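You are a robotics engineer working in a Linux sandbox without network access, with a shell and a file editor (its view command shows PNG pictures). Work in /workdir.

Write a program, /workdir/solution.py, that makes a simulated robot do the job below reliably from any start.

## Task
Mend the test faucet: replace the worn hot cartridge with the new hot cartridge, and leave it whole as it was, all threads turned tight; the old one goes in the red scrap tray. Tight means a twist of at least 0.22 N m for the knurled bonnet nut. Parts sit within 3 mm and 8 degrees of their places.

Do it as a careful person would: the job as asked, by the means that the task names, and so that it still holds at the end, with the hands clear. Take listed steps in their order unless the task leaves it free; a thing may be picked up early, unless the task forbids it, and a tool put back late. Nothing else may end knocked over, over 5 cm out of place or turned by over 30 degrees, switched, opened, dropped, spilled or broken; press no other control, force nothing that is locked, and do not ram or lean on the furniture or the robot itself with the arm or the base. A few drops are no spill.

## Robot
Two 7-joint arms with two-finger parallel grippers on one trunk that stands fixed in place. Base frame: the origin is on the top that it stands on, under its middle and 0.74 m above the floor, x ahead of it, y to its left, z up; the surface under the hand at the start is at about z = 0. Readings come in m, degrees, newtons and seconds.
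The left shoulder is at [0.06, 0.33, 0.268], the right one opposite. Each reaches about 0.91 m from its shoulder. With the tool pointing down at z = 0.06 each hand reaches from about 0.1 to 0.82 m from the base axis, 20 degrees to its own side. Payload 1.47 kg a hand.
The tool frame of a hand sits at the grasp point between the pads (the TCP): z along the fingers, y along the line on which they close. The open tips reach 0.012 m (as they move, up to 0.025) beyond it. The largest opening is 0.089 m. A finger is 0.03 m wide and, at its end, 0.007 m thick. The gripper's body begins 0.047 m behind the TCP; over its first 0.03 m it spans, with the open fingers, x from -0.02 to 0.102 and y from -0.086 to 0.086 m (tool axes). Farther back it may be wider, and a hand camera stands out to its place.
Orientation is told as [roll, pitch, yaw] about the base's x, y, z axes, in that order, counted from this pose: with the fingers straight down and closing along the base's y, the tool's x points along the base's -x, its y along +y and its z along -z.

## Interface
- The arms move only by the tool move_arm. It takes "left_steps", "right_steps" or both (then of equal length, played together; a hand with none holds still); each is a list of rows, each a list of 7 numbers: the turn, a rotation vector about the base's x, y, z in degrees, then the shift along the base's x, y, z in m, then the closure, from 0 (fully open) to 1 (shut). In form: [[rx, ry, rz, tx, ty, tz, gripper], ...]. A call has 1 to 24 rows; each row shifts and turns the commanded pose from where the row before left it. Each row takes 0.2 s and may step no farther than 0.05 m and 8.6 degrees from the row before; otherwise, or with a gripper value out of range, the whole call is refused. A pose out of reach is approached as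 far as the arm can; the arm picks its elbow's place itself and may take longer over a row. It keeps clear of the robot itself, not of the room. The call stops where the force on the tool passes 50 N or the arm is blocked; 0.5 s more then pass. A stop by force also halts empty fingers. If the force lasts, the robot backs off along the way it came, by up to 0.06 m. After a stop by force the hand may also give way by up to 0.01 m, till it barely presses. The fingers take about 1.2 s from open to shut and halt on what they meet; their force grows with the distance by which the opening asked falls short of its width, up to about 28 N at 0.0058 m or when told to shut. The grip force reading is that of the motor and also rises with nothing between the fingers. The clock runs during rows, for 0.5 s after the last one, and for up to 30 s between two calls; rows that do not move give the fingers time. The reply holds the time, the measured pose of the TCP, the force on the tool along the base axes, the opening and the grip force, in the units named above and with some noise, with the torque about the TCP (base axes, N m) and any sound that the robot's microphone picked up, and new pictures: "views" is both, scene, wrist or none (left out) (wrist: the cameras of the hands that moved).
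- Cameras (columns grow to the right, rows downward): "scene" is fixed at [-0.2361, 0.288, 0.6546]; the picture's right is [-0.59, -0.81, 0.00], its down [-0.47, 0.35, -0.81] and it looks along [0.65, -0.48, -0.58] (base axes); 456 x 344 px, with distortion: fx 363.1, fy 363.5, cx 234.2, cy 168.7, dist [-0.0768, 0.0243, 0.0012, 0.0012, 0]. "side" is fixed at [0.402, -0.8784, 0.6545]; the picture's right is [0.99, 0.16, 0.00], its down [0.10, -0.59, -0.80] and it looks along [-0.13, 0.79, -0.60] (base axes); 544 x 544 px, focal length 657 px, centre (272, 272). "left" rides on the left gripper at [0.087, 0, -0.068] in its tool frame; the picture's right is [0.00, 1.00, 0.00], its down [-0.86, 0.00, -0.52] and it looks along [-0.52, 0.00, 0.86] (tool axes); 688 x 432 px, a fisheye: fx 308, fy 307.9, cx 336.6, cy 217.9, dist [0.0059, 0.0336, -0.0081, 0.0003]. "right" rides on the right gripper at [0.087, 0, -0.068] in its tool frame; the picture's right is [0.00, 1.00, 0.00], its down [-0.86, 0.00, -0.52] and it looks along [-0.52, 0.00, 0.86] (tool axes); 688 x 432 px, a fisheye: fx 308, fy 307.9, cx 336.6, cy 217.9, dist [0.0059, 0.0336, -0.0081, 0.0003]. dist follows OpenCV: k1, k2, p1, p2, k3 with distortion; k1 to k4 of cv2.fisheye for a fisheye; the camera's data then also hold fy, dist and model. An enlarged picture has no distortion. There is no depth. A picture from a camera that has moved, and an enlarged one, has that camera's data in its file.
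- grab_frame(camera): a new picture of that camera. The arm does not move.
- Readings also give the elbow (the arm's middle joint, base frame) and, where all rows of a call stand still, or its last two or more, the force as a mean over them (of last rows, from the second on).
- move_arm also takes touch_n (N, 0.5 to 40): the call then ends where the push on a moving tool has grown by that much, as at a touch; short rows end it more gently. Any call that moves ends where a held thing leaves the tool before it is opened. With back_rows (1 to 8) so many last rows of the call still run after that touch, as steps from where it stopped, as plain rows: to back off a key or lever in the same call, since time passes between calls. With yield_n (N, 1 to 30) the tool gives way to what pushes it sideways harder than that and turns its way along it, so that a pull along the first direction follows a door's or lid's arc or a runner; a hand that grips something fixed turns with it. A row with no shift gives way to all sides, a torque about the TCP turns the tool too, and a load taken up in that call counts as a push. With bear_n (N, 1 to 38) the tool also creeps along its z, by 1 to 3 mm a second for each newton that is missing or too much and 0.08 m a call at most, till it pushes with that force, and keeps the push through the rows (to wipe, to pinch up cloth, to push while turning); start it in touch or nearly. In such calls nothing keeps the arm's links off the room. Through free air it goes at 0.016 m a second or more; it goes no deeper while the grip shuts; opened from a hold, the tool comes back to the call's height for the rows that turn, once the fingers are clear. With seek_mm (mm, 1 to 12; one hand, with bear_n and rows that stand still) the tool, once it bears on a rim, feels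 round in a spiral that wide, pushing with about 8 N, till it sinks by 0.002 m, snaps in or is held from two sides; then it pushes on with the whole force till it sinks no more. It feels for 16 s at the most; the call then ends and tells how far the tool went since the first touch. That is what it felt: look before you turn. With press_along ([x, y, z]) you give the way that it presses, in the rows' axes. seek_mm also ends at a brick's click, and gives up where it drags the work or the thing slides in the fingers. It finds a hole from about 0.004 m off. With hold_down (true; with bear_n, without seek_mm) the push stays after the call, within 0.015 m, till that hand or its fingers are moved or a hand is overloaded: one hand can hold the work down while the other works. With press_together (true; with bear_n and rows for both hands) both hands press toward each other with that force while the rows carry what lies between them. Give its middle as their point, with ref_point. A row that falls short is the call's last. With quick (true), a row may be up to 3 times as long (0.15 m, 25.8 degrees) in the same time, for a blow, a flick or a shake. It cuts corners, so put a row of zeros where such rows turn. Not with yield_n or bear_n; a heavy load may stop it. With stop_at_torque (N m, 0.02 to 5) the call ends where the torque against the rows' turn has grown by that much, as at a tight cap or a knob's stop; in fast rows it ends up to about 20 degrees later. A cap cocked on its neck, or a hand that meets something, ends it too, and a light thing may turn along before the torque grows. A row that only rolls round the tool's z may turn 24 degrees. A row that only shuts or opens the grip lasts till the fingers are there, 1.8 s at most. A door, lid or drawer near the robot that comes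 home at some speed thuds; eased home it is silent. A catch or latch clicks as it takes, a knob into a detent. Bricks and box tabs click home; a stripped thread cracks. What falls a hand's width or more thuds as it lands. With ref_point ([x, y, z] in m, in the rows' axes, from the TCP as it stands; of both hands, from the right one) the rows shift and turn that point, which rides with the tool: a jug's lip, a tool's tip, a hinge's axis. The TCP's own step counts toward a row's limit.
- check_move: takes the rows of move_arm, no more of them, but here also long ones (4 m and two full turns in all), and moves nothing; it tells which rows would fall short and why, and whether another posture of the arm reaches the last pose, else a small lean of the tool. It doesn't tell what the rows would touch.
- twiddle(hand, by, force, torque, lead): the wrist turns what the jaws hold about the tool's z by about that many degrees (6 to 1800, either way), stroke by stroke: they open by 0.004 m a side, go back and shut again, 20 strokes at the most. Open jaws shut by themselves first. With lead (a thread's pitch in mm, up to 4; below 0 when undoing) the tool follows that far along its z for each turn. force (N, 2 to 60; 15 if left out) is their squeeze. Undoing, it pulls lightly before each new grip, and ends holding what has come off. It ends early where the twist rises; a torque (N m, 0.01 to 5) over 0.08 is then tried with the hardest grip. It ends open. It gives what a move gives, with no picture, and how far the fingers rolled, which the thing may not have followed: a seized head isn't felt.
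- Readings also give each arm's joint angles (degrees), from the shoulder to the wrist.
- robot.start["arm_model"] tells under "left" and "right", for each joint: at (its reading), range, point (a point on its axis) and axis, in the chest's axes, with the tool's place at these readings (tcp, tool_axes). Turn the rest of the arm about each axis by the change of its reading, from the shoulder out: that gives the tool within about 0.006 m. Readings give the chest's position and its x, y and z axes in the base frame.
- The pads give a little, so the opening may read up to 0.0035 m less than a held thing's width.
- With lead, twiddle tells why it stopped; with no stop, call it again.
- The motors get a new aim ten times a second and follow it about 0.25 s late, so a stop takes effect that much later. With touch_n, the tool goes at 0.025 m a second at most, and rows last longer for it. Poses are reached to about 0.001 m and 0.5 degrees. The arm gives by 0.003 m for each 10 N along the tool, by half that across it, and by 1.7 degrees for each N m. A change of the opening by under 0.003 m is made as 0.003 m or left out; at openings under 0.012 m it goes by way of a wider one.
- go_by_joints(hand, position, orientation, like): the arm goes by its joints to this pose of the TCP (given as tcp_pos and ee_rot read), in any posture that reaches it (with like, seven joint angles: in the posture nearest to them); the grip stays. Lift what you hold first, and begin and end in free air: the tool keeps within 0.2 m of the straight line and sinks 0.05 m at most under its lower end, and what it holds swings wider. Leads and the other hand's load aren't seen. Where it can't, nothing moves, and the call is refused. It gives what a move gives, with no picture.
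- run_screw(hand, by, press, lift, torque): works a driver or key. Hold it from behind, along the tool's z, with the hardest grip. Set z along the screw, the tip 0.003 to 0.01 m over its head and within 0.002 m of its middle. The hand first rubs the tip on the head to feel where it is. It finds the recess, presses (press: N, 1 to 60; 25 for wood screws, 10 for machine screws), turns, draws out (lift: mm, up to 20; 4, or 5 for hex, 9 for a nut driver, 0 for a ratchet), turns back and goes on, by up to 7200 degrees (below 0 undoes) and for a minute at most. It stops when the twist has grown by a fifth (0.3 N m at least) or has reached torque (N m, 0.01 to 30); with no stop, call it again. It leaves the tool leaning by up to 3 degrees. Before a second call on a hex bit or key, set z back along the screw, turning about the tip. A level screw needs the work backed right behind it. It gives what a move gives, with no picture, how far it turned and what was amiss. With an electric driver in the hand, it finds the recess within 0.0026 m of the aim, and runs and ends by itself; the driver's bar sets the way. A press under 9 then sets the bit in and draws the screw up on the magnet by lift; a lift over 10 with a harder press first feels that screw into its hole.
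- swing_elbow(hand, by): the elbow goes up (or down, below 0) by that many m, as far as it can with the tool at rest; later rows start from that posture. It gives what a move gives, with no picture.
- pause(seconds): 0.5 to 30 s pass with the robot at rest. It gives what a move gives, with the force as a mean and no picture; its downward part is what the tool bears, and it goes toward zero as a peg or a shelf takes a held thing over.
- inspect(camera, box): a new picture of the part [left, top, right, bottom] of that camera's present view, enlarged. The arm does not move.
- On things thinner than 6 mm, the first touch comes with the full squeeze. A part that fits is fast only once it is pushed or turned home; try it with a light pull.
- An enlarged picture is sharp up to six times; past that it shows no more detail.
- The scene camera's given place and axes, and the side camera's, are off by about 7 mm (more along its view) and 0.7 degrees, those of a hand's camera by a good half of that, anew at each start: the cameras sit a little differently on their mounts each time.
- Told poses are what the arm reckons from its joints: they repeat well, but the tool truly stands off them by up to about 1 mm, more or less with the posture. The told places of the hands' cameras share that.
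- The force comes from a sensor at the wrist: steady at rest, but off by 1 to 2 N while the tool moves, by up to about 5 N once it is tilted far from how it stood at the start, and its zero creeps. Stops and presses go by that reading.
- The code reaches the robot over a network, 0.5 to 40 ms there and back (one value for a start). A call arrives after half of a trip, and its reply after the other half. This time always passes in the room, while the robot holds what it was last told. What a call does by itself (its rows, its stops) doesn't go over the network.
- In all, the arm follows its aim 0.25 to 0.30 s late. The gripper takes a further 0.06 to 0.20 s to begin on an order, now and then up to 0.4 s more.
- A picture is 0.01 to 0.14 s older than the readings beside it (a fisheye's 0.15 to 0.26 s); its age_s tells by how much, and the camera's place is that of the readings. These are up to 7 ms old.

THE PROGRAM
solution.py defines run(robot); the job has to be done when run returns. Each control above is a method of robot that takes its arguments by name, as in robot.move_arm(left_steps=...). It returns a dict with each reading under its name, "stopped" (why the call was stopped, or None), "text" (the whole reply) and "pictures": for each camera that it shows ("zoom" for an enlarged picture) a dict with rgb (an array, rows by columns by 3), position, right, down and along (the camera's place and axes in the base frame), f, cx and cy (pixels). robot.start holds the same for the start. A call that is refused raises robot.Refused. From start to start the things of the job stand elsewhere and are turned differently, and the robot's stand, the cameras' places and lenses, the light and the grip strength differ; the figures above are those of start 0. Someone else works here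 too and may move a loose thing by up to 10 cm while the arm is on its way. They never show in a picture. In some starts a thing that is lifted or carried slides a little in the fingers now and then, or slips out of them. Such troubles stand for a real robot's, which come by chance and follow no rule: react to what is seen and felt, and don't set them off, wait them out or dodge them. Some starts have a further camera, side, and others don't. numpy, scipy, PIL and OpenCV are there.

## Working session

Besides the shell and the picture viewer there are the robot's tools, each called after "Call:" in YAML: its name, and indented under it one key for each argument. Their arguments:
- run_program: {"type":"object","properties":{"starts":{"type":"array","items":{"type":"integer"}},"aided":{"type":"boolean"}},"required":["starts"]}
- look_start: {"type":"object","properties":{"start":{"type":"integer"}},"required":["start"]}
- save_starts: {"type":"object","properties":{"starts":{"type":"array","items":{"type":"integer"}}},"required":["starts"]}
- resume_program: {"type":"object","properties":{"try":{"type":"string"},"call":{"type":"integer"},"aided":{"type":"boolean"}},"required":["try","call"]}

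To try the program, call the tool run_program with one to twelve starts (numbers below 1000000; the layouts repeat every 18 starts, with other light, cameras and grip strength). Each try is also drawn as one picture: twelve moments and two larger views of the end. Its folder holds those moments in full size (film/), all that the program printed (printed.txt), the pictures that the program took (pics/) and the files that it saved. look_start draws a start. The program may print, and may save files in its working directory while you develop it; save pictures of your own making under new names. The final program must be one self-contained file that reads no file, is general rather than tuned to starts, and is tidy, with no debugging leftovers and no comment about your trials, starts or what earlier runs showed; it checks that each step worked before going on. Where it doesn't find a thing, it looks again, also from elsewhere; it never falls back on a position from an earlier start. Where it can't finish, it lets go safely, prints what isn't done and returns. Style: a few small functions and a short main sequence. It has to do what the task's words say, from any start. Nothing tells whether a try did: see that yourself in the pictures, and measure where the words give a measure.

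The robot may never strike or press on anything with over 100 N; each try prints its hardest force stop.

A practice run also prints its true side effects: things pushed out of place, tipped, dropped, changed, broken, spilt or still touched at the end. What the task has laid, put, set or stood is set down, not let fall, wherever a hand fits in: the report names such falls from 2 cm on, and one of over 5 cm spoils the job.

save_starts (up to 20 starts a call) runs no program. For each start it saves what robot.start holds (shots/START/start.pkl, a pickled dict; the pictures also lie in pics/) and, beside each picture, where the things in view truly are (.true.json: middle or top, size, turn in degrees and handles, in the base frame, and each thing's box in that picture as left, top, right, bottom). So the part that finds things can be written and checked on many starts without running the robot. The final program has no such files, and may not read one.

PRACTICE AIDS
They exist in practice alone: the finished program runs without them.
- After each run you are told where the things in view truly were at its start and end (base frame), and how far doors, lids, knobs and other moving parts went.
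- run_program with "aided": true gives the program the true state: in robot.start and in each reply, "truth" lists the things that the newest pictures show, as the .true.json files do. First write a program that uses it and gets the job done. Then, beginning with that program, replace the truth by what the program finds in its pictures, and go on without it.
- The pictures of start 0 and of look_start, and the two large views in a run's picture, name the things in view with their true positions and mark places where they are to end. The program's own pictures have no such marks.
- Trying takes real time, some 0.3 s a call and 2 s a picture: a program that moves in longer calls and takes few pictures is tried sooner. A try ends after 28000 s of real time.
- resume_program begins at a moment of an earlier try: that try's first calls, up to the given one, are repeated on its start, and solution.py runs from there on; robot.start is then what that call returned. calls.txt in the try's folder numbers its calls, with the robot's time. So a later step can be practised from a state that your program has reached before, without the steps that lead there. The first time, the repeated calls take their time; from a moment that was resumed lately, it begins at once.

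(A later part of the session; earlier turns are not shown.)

```bash
cd /workdir/dev; wc -l *.py; cat a_base.py
```

```text
   307 a_base.py
   274 b_see.py
   233 b_see_v1.py
   509 c_job.py
    50 cam.py
    10 data.py
    20 e1.py
   141 e10.py
    20 e2.py
    24 e3.py
    16 e4.py
    35 e5.py
    37 e6.py
    18 e7.py
    19 e8.py
    28 e9.py
    87 lib.py
    61 lib0.py
   263 m1.py
   255 m2.py
    51 mock.py
   161 p1.py
   198 p2.py
    11 t1.py
    20 t10.py
    11 t11.py
    17 t12.py
    28 t13.py
    22 t14.py
    18 t15.py
    11 t16.py
    40 t17.py
    27 t18.py
    14 t19.py
     7 t2.py
    13 t3.py
    20 t4.py
    26 t5.py
    20 t6.py
    40 t7.py
    15 t8.py
    15 t9.py
    21 z_dev.py
  3213 total
"""Mends the test faucet: strips the hot valve, scraps the worn cartridge, and rebuilds the valve round the new one.

A hand pose is (x, y, z, yaw, tilt), the tilt being about the level line on which the jaws close.
The faucet's frame stands under the hot valve, with u toward the cold valve and v toward the leaflet.
"""
import contextlib
import itertools

import cv2
import numpy as np
from scipy.optimize import least_squares
from scipy.spatial import cKDTree
from scipy.spatial.transform import Rotation

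UP = np.array([0.0, 0.0, 1.0])
OPEN = 0.089


class Trouble(Exception):
    """A step did not work."""


# ---------------------------------------------------------------- geometry

def wrap(angle, period=360.0):
    return (angle + period / 2) % period - period / 2


def heading(angle):
    angle = np.radians(angle)
    return np.stack([np.cos(angle), np.sin(angle), np.zeros_like(angle)], -1)


def bearing(vector):
    return np.degrees(np.arctan2(vector[..., 1], vector[..., 0]))


def length(vectors):
    return np.linalg.norm(vectors, axis=-1)


def unit(vectors):
    return vectors / (length(vectors)[..., None] + 1e-12)


def grid(*ranges):
    return np.stack(np.meshgrid(*ranges, indexing="ij"), -1).reshape(-1, len(ranges))


def pose(point, yaw, tilt=0.0):
    return np.array([*point, yaw, tilt], float)


def shifted(p, shift):
    return p + np.r_[shift, 0, 0]


def tool_axes(p):
    return Rotation.from_euler("yz", np.asarray(p)[..., [4, 3]], degrees=True).as_matrix() * [-1, 1, -1]


def through(stops, step=0.025, turn=8.0):
    """Poses in short steps along straight lines through the stops."""
    path = [stops[0]]
    for a, b in zip(stops, stops[1:]):
        count = int(np.ceil(max(length((b - a)[:3]) / step, length((b - a)[3:]) / turn) - 1e-6))
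        path += list(np.linspace(a, b, count + 1)[1:])


def rod_distance(points, a, b, radius):
    a, along = np.asarray(a), np.subtract(b, a)
    share = np.clip((points - a) @ along / (along @ along + 1e-12), 0, 1)
    return length(points - a - share[..., None] * along) - radius


def box_distance(points, middle, half):
    beyond = np.abs(points - middle) - half
    return length(np.maximum(beyond, 0)) + np.minimum(beyond.max(-1), 0)


class Frame:
    """An upright frame on the table."""

    def __init__(self, origin, yaw):
        self.origin, self.yaw = np.array([origin[0], origin[1], 0.0]), yaw
        self.axes = np.array([heading(yaw), heading(yaw + 90), UP])

    def world(self, points):
        return self.origin + np.asarray(points) @ self.axes

    def local(self, points):
        return (points - self.origin) @ self.axes.T


# ---------------------------------------------------------------- the room and the arms

BOARD = ((0.1, 0.003, 0.0), (0.163, 0.053, 0.03))
TRAY = ((0.0, 0.0, 0.0), (0.06, 0.045, 0.022))
SPOUT = [(0.1, 0.012, 0.03), (0.1, 0.012, 0.11), (0.1, -0.005, 0.136), (0.1, -0.07, 0.149), (0.1, -0.096, 0.115)]
FAUCET_RODS = [((0.2, 0, 0), (0.2, 0, 0.095), 0.027), ((0.1, 0.012, 0), (0.1, 0.012, 0.035), 0.023),
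               *[(a, b, 0.013) for a, b in zip(SPOUT, SPOUT[1:])]]
ROBOT_RODS = [((0, 0, 0), (0, 0, 0.06), 0.055), ((0.045, 0, 0.1), (-0.07, 0, 0.1), 0.035),
              ((-0.01, 0, 0.1), (-0.2, 0, 0.9), 0.03), *[((0.06, y, 0), (0.06, y, 0.3), 0.055) for y in (0.33, -0.33)]]
WALL = 0.42


class Room:
    """What is known to stand on the table."""

    def __init__(self):
        self.faucet = self.leaflet = self.tray = None
        self.rods = {}

    def on_board(self, points):
        return box_distance(self.faucet.local(points * [1, 1, 0]), *BOARD) < 0

    def in_tray(self, points):
        return box_distance(self.tray.local(points * [1, 1, 0]), *TRAY) < 0

    def floor(self, points):
        """The height of the surface under each point."""
        return 0.03 * self.on_board(points) + 0.004 * self.in_tray(points)

    def distance(self, points, skip=()):
        """From each point to the nearest thing, the table and the things named in skip left out."""
        found = [rod_distance(points, *rod) for rod in ROBOT_RODS]
        found += [rod_distance(points, *rod) for name, rod in self.rods.items() if name not in skip]
        if self.faucet:
            local = self.faucet.local(points)
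            found += [WALL - local[..., 1]] + [rod_distance(local, *rod) for rod in FAUCET_RODS]
            found += [box_distance(local, *BOARD)] * ("board" not in skip)
        if self.leaflet:
            u, v, z = np.moveaxis(self.leaflet.local(points), -1, 0)
            found.append(np.max([np.abs(u) - 0.21, z - 0.265, 0.5 * z - 0.866 * v, v - 0.195], 0))
        if self.tray and "tray" not in skip:
            found.append(box_distance(self.tray.local(points), *TRAY))
        return np.min(found, 0)


def tip_reach(width):
    return np.interp(width, [0, 0.02, 0.043, 0.055, 0.07, OPEN], [0.0247, 0.0253, 0.024, 0.0222, 0.0189, 0.0126])


def hand_balls(width):
    """The hand and its camera as balls (x, y, z, radius) in the tool frame."""
    y, z = width / 2, tip_reach(width)
    side = [(x, y + 0.004, z - 0.005, 0.005) for x in (-0.01, 0, 0.01)]
    side += [(x, y + 0.007, z - back, 0.009) for x in (-0.007, 0.007) for back in (0.018, 0.033)]
    side += [(0, y + 0.016, z - 0.05, 0.014), (0, y + 0.03, z - 0.072, 0.014),
             (0, 0.028, -0.073, 0.027), (0, 0.015, -0.115, 0.042)]
    middle = [(0, 0, -0.073, 0.027), (0, 0, -0.165, 0.045), (0, 0, -0.22, 0.055), (0.092, 0, -0.078, 0.026),
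              (0.06, 0, -0.105, 0.016), (-0.044, 0, -0.095, 0.024), (-0.044, 0, -0.12, 0.024)]
    return np.r_[side, np.multiply(side, [1, -1, 1, 1]), middle]


def over_table(p, width):
    """How high the lowest point of the hand is at this pose."""
    balls = hand_balls(width)
    return np.min(p[2] + balls[:, :3] @ tool_axes(p)[2] - balls[:, 3])


class Arm:
    """One arm: its readings, its plain moves, and its ways round the things in the room."""

    def __init__(self, robot, side, room):
        self.robot, self.side, self.room = robot, side, room
        self.model = {name: np.array(value, float) for name, value in robot.start["arm_model"][side].items()}
        self.chest = np.array(robot.start["chest position"])
        self.base = (self.chest + self.model["point"][0]) * [1, 1, 0]
        self.closure, self.load, self.heard = 0.0, np.zeros((0, 4)), []
        self.read(robot.start)
        self.aim = self.pose

    def read(self, reply):
        names = "joint angles", "width", "wrist_force", "ft_torque", "tcp_pos", "ee_rot"
        self.joints, self.width, self.force, self.torque, point, angles = (np.array(reply[f"{self.side}_{n}"]) for n in names)
        self.axes = Rotation.from_euler("xyz", angles, degrees=True).as_matrix() * [-1, 1, -1]
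        yaw = bearing(self.axes[:, 1]) - 90
        self.pose = pose(point, yaw, np.degrees(np.arctan2(-self.axes[:, 2] @ heading(yaw), -self.axes[2, 2])))
        self.text = reply["text"]
        self.heard += [line for line in self.text.split("\n") if line.startswith("heard")]
        log(self, reply)  #DEV

    def rows(self, path):
        poses = np.r_[[self.aim], path]
        axes = tool_axes(poses)
        turns = Rotation.from_matrix(axes[1:] @ axes[:-1].transpose(0, 2, 1)).as_rotvec(degrees=True)
        return {self.side + "_steps": np.c_[turns, np.diff(poses[:, :3], axis=0), np.full(len(path), self.closure)].tolist()}

    def play(self, path, **options):
        """Runs along the poses. True if a touch that the options ask for ended it; any other stop is trouble."""
        for first in range(0, len(path), 24):
            part = path[first:first + 24]
            reply = self.robot.move_arm(**self.rows(part), **options)
            self.read(reply)
            why = reply["stopped"] or ("out of reach" if "out of reach" in self.text else None)
            self.aim = self.pose if why or "bear_n" in options else part[-1]
            if why and ("was asked" in why or "torque" in why or "seek_mm" in options) and "left the tool" not in why:
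                return True
            if why:
                raise Trouble(why)
        return False

    def move(self, goal, step=0.02, turn=8.0, **options):
        goal = pose(goal[:3], self.aim[3] + wrap(goal[3] - self.aim[3]), goal[4])
        return self.play(through([self.aim, goal], step, turn)[1:], **options)

    def rise(self, height, step=0.02, **options):
        return self.move(shifted(self.aim, UP * height), step, **options)

    def stay(self, rows=2, **options):
        return self.play(np.array([self.aim] * rows), **options)

    def jaws(self, width):
        self.closure = 1 - min(width, OPEN) / OPEN
        self.stay()

    def chain(self, joints):
        """The tool's place and axes, and each joint's point and axis, at these joint angles."""
        model = self.model
        turns = Rotation.from_rotvec(model["axis"] * (joints - model["at"])[:, None], degrees=True).as_matrix()
        axes, shift, points, lines = np.eye(3), self.chest, [], []
        for point, line, turn in zip(model["point"], model["axis"], turns):
            points.append(axes @ point + shift)
            lines.append(axes @ line)
            axes = axes @ turn
            shift = points[-1] - axes @ point
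        return axes @ model["tcp"] + shift, axes @ model["tool_axes"].T, np.array(points), np.array(lines)

    def follows(self, path):
        """Whether the arm can run the path with its joints off their limits, its elbow up and its forearm clear."""
        joints, links = self.joints, []
        low, high = (self.model["range"] + np.outer([8, 8, 8, 2, 8, 8, 12], [1, -1])).T
        low, high = np.minimum(low, joints - 1), np.maximum(high, joints + 1)
        for p, wanted in zip(path, tool_axes(path)):
            for _ in range(7):
                tcp, axes, points, lines = self.chain(joints)
                miss = np.r_[p[:3] - tcp, 0.3 * Rotation.from_matrix(wanted @ axes.T).as_rotvec()]
                if length(miss) < 0.002:
                    break
                slope = np.c_[np.cross(lines, tcp - points), 0.3 * lines].T
                joints = joints + np.degrees(slope.T @ np.linalg.solve(slope @ slope.T + 1e-4 * np.eye(6), miss))
            if length(miss) >= 0.002 or (joints < low).any() or (joints > high).any():
                WHY['conv' if length(miss) >= 0.002 else 'j%s' % (np.nonzero((joints < low) | (joints > high))[0] + 1)] += 1  #DEV
                return False
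            links.append(np.linspace(points[5], points[3], 4))
        links = np.array(links)
        spare = np.minimum(self.room.distance(links) - 0.06, links[..., 2] - [0.12, 0.18, 0.24, 0.36]).min(1)
        self.ends = joints  #DEV
        WHY['forearm'] += int(spare.min() < min(0, spare[0] - 0.005))  #DEV
        return spare.min() >= min(0, spare[0] - 0.005)

    def strain(self, p):
        """How awkward a pose is for the arm: the wrist too near, too far or wound up."""
        wrist = (p[:3] - 0.27 * tool_axes(p)[:, 2] - self.base) * [1, 1, 0]
        twist = abs(wrap(p[3] - bearing(wrist) - 180))
        return 1000 * max(0, 0.26 - length(wrist), length(wrist) - 0.62) + max(0, twist + abs(p[4]) - 115)

    def allowed(self, path):
        """Whether the robot finds the path within reach and clear of its own body."""
        keep = np.unique(np.linspace(0, len(path) - 1, 24).round().astype(int))
        text = self.robot.check_move(**self.rows(path[keep]))["text"]
        if "short" in text: say('   check:', text[:200]); WHY['check'] += 1  #DEV
        return "short" not in text

    def clearance(self, path, skip=(), width=None):
        """For each pose, the gap between the hand with its load and the things in the room."""
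        balls = np.r_[hand_balls(width or self.width), self.load]
        points = path[:, None, :3] + balls[:, :3] @ tool_axes(path).transpose(0, 2, 1)
        return (self.room.distance(points, skip) - balls[:, 3]).min(1)

    def crossings(self, goal):
        """Clear ways to a pose, the lowest first: up, across (straight or round the arm's base) and down."""
        start, top = self.aim, max(self.aim[2], goal[2])
        turn = wrap(goal[3] - start[3])
        spokes = np.array([start[:3], goal[:3]]) - self.base
        first, last = bearing(spokes)
        bow = self.base + heading(first + wrap(last - first) / 2) * max(*length(spokes[:, :2]), 0.3)
        heights = [top] + [h for h in (0.12, 0.16, 0.2, 0.24, 0.3, 0.36) if h > top + 0.01]
        for height, spin, bowed in itertools.product(heights, (turn, turn - np.copysign(360, turn)), (0, 1)):
            a, b = pose([*start[:2], height], *start[3:]), pose([*goal[:2], height], start[3] + spin, goal[4])
            path = through([start, a, *[pose([*bow[:2], height], *(a + b)[3:] / 2)] * bowed, b, pose(goal[:3], *b[3:])])
            gaps = self.clearance(path)
            needed = [gaps[end] - 0.002 + 0.15 * length(path[:, :3] - path[end, :3]) for end in (0, -1)]
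            if (gaps >= np.minimum(0.02, np.minimum(*needed))).all() and min(over_table(p, self.width) for p in path) > 0.005:
                yield path

    def travel(self, options, skip=(), width=None):
        """Options are (cost, poses). Goes to the first pose of the best one that can be run to its end; returns its poses."""
        WHY.clear(); began = time.time()  #DEV
        if abs(self.joints[2]) > 25:
            self.read(self.robot.swing_elbow(hand=self.side, by=0.3))
        gaps = [self.clearance(through(stops), skip, width).min() for _, stops in options]
        ranked = [(cost + 4000 * max(0, 0.015 - gap) + self.strain(stops[-1]) + 0.1 * abs(wrap(stops[0][3] - self.aim[3])), stops)
                  for (cost, stops), gap in zip(options, gaps) if gap > 0.003]
        WHY['ranked'] = len(ranked)  #DEV
        for _, stops in sorted(ranked, key=lambda option: option[0])[:60]:
            for path in itertools.islice(self.crossings(stops[0]), 10):
                stops = np.add(stops, [0, 0, 0, path[-1, 3] - stops[0][3], 0])
                whole = np.r_[path, through(stops)]
                if self.follows(whole) and self.allowed(whole):
                    say('   route', len(path), 'top %.2f' % path[:, 2].max(), 'plan %.1fs' % (time.time() - began), stops[-1].round(3).tolist(), 'cost %.0f' % _, self.ends.round().tolist())  #DEV
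                    self.play(path[1:])
                    return stops
        say('   no way', dict(WHY), self.aim, self.joints)  #DEV
        raise Trouble("the arm has no clear way there")
```

```bash
cd /workdir/dev; cat b_see.py
```

```text
# ---------------------------------------------------------------- pictures

class View:
    """A picture with its camera, set right by the mount's error (a shift and a turn in the camera's axes)."""

    def __init__(self, picture, mount=np.zeros(6)):
        self.picture, self.fields, self.window = picture, {}, lambda points: True
        self.tones = np.log(picture["rgb"].astype(np.float32) + 20)
        self.fisheye, self.focus = picture.get("model") == "fisheye", picture["f"]
        self.remount(mount)

    def remount(self, mount):
        told = np.array([self.picture[name] for name in ("right", "down", "along")])
        self.axes, self.eye = Rotation.from_rotvec(mount[3:]).as_matrix() @ told, self.picture["position"] + mount[:3] @ told
        return self

    def project(self, points):
        x, y, depth = np.moveaxis(np.float32(points - self.eye) @ np.float32(self.axes.T), -1, 0)
        off = np.hypot(x, y) + 1e-9
        bent = np.arctan2(off, depth) if self.fisheye else off / np.maximum(depth, 1e-3)
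        terms = np.float32([1, *self.picture.get("dist", [])][:5 if self.fisheye else 3])
        scale = self.focus * bent / off * np.polyval(terms[::-1], np.minimum(bent * bent, 2))
        return np.stack([self.picture["cx"] - 0.5 + scale * x, self.picture["cy"] - 0.5 + scale * y], -1)

    def sample(self, image, pixels):
        """The values of an image of the picture's size at these pixels; zero outside it."""
        rows = np.resize(np.float32(pixels), (pixels.size // 2048 + 1, 1024, 2))
        values = cv2.remap(image, rows, None, cv2.INTER_LINEAR).reshape(rows.size // 2, -1)
        return values[:pixels.size // 2].reshape(*pixels.shape[:-1], -1)

    def shows(self, points, margin=5):
        pixels = self.project(points)
        return ((pixels > margin) & (pixels < np.subtract(self.tones.shape[1::-1], margin))).all(-1)

    def tint(self, points, colour):
        """By how much one of red, green and blue outweighs the others at the points."""
        tones = self.sample(self.tones, self.project(points))
        return 1.5 * tones[..., colour] - 0.5 * tones.sum(-1)

    def edges(self, blur):
        """At each pixel the doubled angle of the edge there, as a vector that is about 1 long on any clear edge."""
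        if not self.fields:
            image = cv2.GaussianBlur(self.tones, (0, 0), 0.7 if self.fisheye else 1.2)
            field = np.square(cv2.Sobel(image, -1, 1, 0) + 1j * cv2.Sobel(image, -1, 0, 1)).sum(-1)
            size = np.sqrt(np.abs(field)) + 1e-3
            ridge = cv2.morphologyEx(size, cv2.MORPH_TOPHAT, np.ones((13, 13)))
            field *= (ridge / size) ** 2 / (cv2.dilate(size, np.ones((3, 3))) ** 2 + 8 * np.median(size) ** 2)
            self.fields[0] = np.float32(np.dstack([field.real, field.imag]))
        if blur not in self.fields:
            self.fields = {0: self.fields[0], blur: cv2.GaussianBlur(self.fields[0], (0, 0), blur) * float(np.hypot(1, blur / 1.3))}
        return self.fields[blur]

    def match(self, points, tangents, shown, slack):
        """For each set of points, how well edges through them lie on those of the picture, give or take slack metres."""
        blur = slack * self.focus / np.median(length(points[:, 0] - self.eye))
        pixels = self.project(points)
        x, y = np.moveaxis(self.project(points + 0.001 * tangents) - pixels, -1, 0)
        field = self.sample(self.edges(2 ** (round(2 * np.log2(blur)) / 2) if blur > 0.6 else 0), pixels)
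        agree = (field[..., 0] * (y * y - x * x) - field[..., 1] * 2 * x * y) / (x * x + y * y + 1e-9)
        shown = shown & self.window(points)
        return (np.clip(agree, -1, 1) * shown).sum(-1) / np.maximum(shown.sum(-1), 0.45 * np.shape(shown)[-1])


class Eye:
    """The camera on a hand."""

    def __init__(self, arm):
        self.arm, self.mount = arm, np.zeros(6)
        self.first, self.place, self.axes = View(arm.robot.start["pictures"][arm.side]), arm.pose[:3], arm.axes

    def wide(self):
        self.arm.stay()
        return View(keep(self.arm, self.arm.robot.grab_frame(camera=self.arm.side))["pictures"][self.arm.side], self.mount)

    def close(self, point, radius=0.045):
        """An enlarged view of the ball round the point."""
        arm, first = self.arm, self.first.remount(self.mount)
        arm.stay()
        point = self.place + self.axes @ arm.axes.T @ (point - arm.pose[:3])
        half, size = first.focus * radius / length(point - first.eye), np.array(first.tones.shape[1::-1])
        pixel = np.clip(first.project(point), 20, size - 20)
        box = np.r_[np.maximum(pixel - half, 0), np.minimum(pixel + half, size)].round().astype(int).tolist()
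        return View(keep(arm, arm.robot.inspect(camera=arm.side, box=box))["pictures"]["zoom"], self.mount)


def climb(score, spread, slack, rounds=14):
    """The numbers near zero that score best, and their score; score takes many sets of them and a shrinking slack."""
    random, middle, scatter = np.random.default_rng(0), np.zeros(len(spread)), np.eye(len(spread))
    for now in np.geomspace(*slack, rounds):
        tries = random.multivariate_normal(middle, scatter, 150)
        best = tries[np.argsort(-score(tries * spread, now))[:12]]
        middle, scatter = best.mean(0), 0.25 * scatter + 0.45 * (best - middle).T @ (best - middle) / len(best)
    return middle * spread, score(middle[None] * spread, slack[1])[0]


def square_to(axis):
    """Two unit vectors square to the axis and to each other."""
    return np.linalg.svd([axis])[2][1:]


def peaks(points, scores, apart, count):
    """The indices of the best points that lie apart from each other."""
    scores, found = scores.copy(), []
    while len(found) < count and (scores > 0).any():
        found.append(np.argmax(scores))
        scores[length(points - points[found[-1]]) < apart] = 0
    return found


def faucet_guesses(view):
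    """Faucet frames, each with its merit, from pairs of a red and a blue cap at the knobs' height and distance."""
    xs, ys = np.arange(-0.1, 0.9, 0.002), np.arange(-0.7, 0.7, 0.002)
    points, reach = grid(xs, ys, [0.108]), length(grid(*[np.arange(-9, 10) * 0.002] * 2)).reshape(19, 19)
    cap, ring = reach < 0.008, (reach > 0.012) & (reach < 0.018)
    spots = []
    for colour in (0, 2):
        tint = view.tint(points, colour).reshape(len(xs), len(ys))
        merit = (cv2.filter2D(tint, -1, cap / cap.sum()) - cv2.dilate(tint, np.uint8(ring))).ravel() * view.shows(points)
        spots.append([(merit[i], points[i]) for i in peaks(points, merit, 0.02, 6)])
    return [(min(red, blue), Frame(hot, bearing(cold - hot))) for (red, hot), (blue, cold) in itertools.product(*spots)
            if abs(length(cold - hot) - 0.2) < 0.015]


def change(before, after, points):
    """How much the colour at the points differs between two rounds of views from the same poses."""
    found = []
    for pair in zip(before, after):
        old, new = (view.sample(cv2.GaussianBlur(view.tones, (0, 0), 1.5), view.project(points)) for view in pair)
        shown = pair[0].shows(points) & pair[1].shows(points)
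        found.append(length(new - old - np.median((new - old)[shown], 0)) * shown)
    return np.sort(found, 0)[-2]


def find_tray(views):
    """The frame of the red tray, from the view that shows it most nearly at its size; None if none does."""
    xs, ys = np.arange(-0.2, 1.0, 0.003), np.arange(-0.9, 0.9, 0.003)
    points, found = grid(xs, ys, [0.018]), []
    for view in views:
        tint = view.tint(points, 0)
        red = np.uint8(tint > np.median(tint[view.shows(points)]) + 0.5).reshape(len(xs), len(ys))
        red = cv2.morphologyEx(red, cv2.MORPH_OPEN, np.ones((5, 5)))
        for i in peaks(points, cv2.blur(np.float32(red), (25, 25)).ravel() - 0.5, 0.12, 3):
            middle, (a, b), yaw = cv2.minAreaRect(np.float32(points[(red.ravel() > 0) & (length(points - points[i]) < 0.1), :2]))
            found.append((np.hypot(max(a, b) - 0.12, min(a, b) - 0.09), Frame(middle, yaw if a > b else yaw + 90)))
    miss, tray = min(found, key=lambda entry: entry[0], default=(1, None))
    return tray if miss < 0.025 else None


def find_leaflet(views, faucet):
    """The frame of the leaflet behind the faucet, from its lower edge and its leaning sides."""
    edge = np.linspace(0.05, 0.95, 14)[:, None]
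    side, foot = np.array([0, 0.153, 0.265]), np.array([0.42, 0, 0])
    points = np.r_[edge * side - foot / 2, edge * side + foot / 2, (edge - 0.5) * foot]
    tangents = unit(np.repeat([side, side, foot], len(edge), 0))
    origins, found = faucet.world(grid(np.arange(-0.15, 0.4, 0.006), np.arange(0.06, 0.3, 0.006), [0])), []
    for yaw in faucet.yaw + np.arange(-24, 25, 2):
        axes = Frame(faucet.origin, yaw).axes
        scores = sum(view.match(origins[:, None] + points @ axes, tangents @ axes, np.ones(len(points), bool), 0.003) for view in views)
        found.append((scores.max(), Frame(origins[scores.argmax()], yaw)))
    return max(found, key=lambda entry: entry[0])[1]


def clutter(views, points):
    """How full of edges the pictures are at the points: the least of the views that show each, 1 where none does."""
    seen = [np.where(view.shows(points, 15), view.sample(cv2.GaussianBlur(length(view.edges(0)), (0, 0), 6), view.project(points))[:, 0], 1)
            for view in views]
    return np.min(seen, 0)


# ---------------------------------------------------------------- the parts

class Shape:
    """A round part, in mm. Rims: (radius, height, slopes of the faces that meet there). Walls: (radius, from, to).

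    Marks are the lines that show its spin, which repeat after period degrees.
    """

    def __init__(self, height, radius, rims, walls, marks=(), period=15):
        self.height, self.radius, self.rims, self.walls = height / 1000, radius / 1000, rims, walls
        self.marks, self.period = marks, period

    def rise(self, axis):
        """How high the part's middle is over what it rests on."""
        return self.height / 2 * abs(axis[2]) + self.radius * length(axis[:2])

    def outline(self, middles, axes, eye, gap):
        """Points, gap mm apart, on the edges of the part at each place; their tangents; which of them the eye sees."""
        rims = [(*rim, turn) for rim in self.rims for turn in np.linspace(0, 2 * np.pi, int(6.3 * rim[0] / gap) + 4)[1:]]
        walls = [(r, z, 0, 0, side) for r, low, high in self.walls for z in np.arange(low + gap / 4, high, gap) for side in (-1, 1)]
        r, z, *slopes, turn = np.array(rims + walls).T
        r, z, wall = r / 1000, z / 1000 - self.height / 2, np.arange(len(r)) >= len(rims)
        above = ((eye - middles) * axes).sum(-1)[:, None]
        aside = eye - middles - above * axes
        far, frames = length(aside)[:, None], np.stack([unit(aside), np.cross(axes, unit(aside)), axes], 1)
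        turn = np.where(wall, turn * np.arccos(np.minimum(r / (far + 1e-9), 1)), turn)
        cos, sin, zero = np.cos(turn), np.sin(turn), np.zeros_like(turn)
        facing = [np.cos(slope) * (far * cos - r) + np.sin(slope) * (above - z) > 0 for slope in np.radians(slopes)]
        points = middles[:, None] + np.stack([r * cos, r * sin, z + zero], -1) @ frames
        tangents = np.where(wall[:, None], UP, np.stack([-sin, cos, zero], -1)) @ frames
        return points, tangents, np.where(wall, far > 0.4 * np.abs(above), facing[0] | facing[1])

    def scores(self, views, middles, axes, slack):
        axes = np.broadcast_to(axes, middles.shape)
        return np.array([view.match(*self.outline(middles, axes, view.eye, 2 + 2000 * slack), slack) for view in views])

    def fit(self, views, middle, axis, shifts, tilts=(), slack=(0.0015, 0.0002), rounds=14):
        """Moves the part by any mix of the shifts, and its axis by the tilts, to fit the views: middle, axis and score."""
        moves = np.array([[*shift, 0, 0, 0] for shift in shifts] + [[0, 0, 0, *tilt] for tilt in tilts])
        placed = lambda mixes: (middle + mixes @ moves[:, :3], unit(axis + mixes @ moves[:, 3:]))
        mix, score = climb(lambda mixes, now: self.scores(views, *placed(mixes), now).mean(0), np.ones(len(moves)), slack, rounds)
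        return *placed(mix), score

    def search(self, views, middles, axes, pitch, moves, loose=False):
        """The best fit that starts from any of these places, which lie pitch apart. It may move, and if loose also tilt."""
        axes = np.broadcast_to(axes, middles.shape)
        scores = np.concatenate([self.scores(views, middles[i:i + 2000], axes[i:i + 2000], pitch / 2).mean(0) for i in range(0, len(axes), 2000)])
        fits = [self.fit(views, middles[i], axes[i], pitch / 2 * moves, 0.1 * square_to(axes[i]) if loose else (), (pitch / 2, 0.0003), 8)
                for i in peaks(np.c_[middles, 0.02 * axes], scores + 1, 2.7 * pitch, 10 if loose else 3)]
        return max(fits, key=lambda fit: fit[2])

    def spin(self, views, middle, axis, guess):
        """The part's own x axis: of the directions that fit its marks, the one nearest to the guess."""
        turns = np.arange(-self.period / 2, self.period / 2, 0.5) if self.marks else np.zeros(1)
        xs = Rotation.from_rotvec(np.outer(turns, axis), degrees=True).apply(unit(np.cross(np.cross(axis, guess), axis) + 1e-6))
        if not self.marks:
            return xs[0]
        frames = np.stack([xs, np.cross(axis, xs), np.broadcast_to(axis, xs.shape)], 1)
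        starts, ends = (np.concatenate([line[part] for line in self.marks]) for part in (slice(-1), slice(1, None)))
        points, tangents = middle + ((starts + ends) / 2000 - UP * self.height / 2) @ frames, unit(ends - starts) @ frames
        normals = (unit(starts * [1, 1, 0]) + 0.6 * UP * (starts[:, 2:] > 20)) @ frames
        return xs[np.argmax(sum(view.match(points, tangents, normals @ unit(view.eye - middle) > -0.3, 0.0002) for view in views))]


AROUND = np.arange(0, 361, 2.5)
FLUTES = [heading(AROUND) * (22.9 - 1.2 * heading(8 * AROUND)[:, :1]) + UP * z for z in (5, 21.3)]
LUGS = [np.linspace(a, b, 7) * [side, end, 1] for side in (-1, 1) for end in (-1, 1) for a, b in (
    ((2, 9.5, 22.6), (2, 13.5, 22.6)), ((2, 13.5, 22.6), (2, 13.5, 17)), ((2, 13.5, 22.6), (0, 13.5, 22.6)), ((2, 13.5, 17), (0, 13.5, 17)))]
KNOB = Shape(31, 23, [(9, 30.5, 90, 90), (11, 30.3, 90, 90), (20.1, 27.3, 90, 30), (17.8, 0, -90, -90), (6.3, 0, -90, -90)],
             [(23, 6, 22)], FLUTES, 45)
SLEEVE = Shape(35, 24, [(7.4, 35, 90, 90), (21.1, 35, 90, 20), (23.1, 29, 20, 0), (23.1, 4.7, 0, 0), (25, 2.7, 45, 0),
                        (25, -0.4, 0, -90), (21.5, -0.4, -90, -90)], [(23.2, 6, 29)])
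NUT = Shape(17, 19.5, [(6.8, 17, 90, 90), (18.7, 17, 90, 0), (19.2, -1.5, 0, -90), (16.9, -1.5, -90, -90)], [(19.5, 0, 16)])
CARTRIDGE = Shape(56, 10, [(3.4, 56, 90, 90), (6, 41.5, 90, 0), (9.7, 22.6, 90, 0), *[(9.6, z, 0, 0) for z in (14, 9, 6.6, 4)],
                           (8.5, 0, -45, -90)], [(9.7, 2, 22), (6, 24, 41), (4.3, 42, 55)], LUGS, 180)
KNOBS = np.array([[0, 0, 0.0925], [0.2, 0, 0.0925]])


def calibrate(views, faucet):
    """The error of the camera's mount and the faucet's frame, from the two knobs as these views show them."""
    sights = []
    for view, (k, knob) in itertools.product(views, enumerate(faucet.world(KNOBS))):
        if view.shows(knob, 30):
            ray = unit(knob - view.eye)
            across = unit(np.cross(ray, view.axes[1]))
            frame = np.array([across, np.cross(ray, across), ray])
            middle, _, score = KNOB.fit([view], knob, UP, frame * [[0.004], [0.004], [0.006]], slack=(0.003, 0.0002))
            weights = 1 / np.array([0.0003, 0.0003, 0.01 if view.fisheye else 0.0005])
            sights += [(view, k, view.axes @ (middle - view.eye), weights[:, None] * frame @ view.axes.T)] * int(score > 0.3)
    if len(sights) < 4 or len({k for _, k, _, _ in sights}) < 2:
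        raise Trouble("the knobs do not show")

    def misses(x):
        knobs = Frame(x[6:8], x[8]).world(KNOBS)
        errors = [weights @ (view.remount(x[:6]).axes @ (knobs[k] - view.eye) - seen) for view, k, seen, weights in sights]
        return np.r_[np.ravel(errors), x[:6] / [0.003, 0.003, 0.007, 0.004, 0.004, 0.004]]

    r = least_squares(misses, [0, 0, 0, 0, 0, 0, *faucet.origin[:2], faucet.yaw], loss="soft_l1")
    x = r.x
    say('cal', len(sights), 'rms %.2f' % np.sqrt(np.mean(r.fun ** 2)), (x[:3] * 1000).round(1), np.degrees(x[3:6]).round(2))  #DEV
    for view in views:
        view.remount(x[:6])
    return x[:6], Frame(x[6:8], x[8])
```

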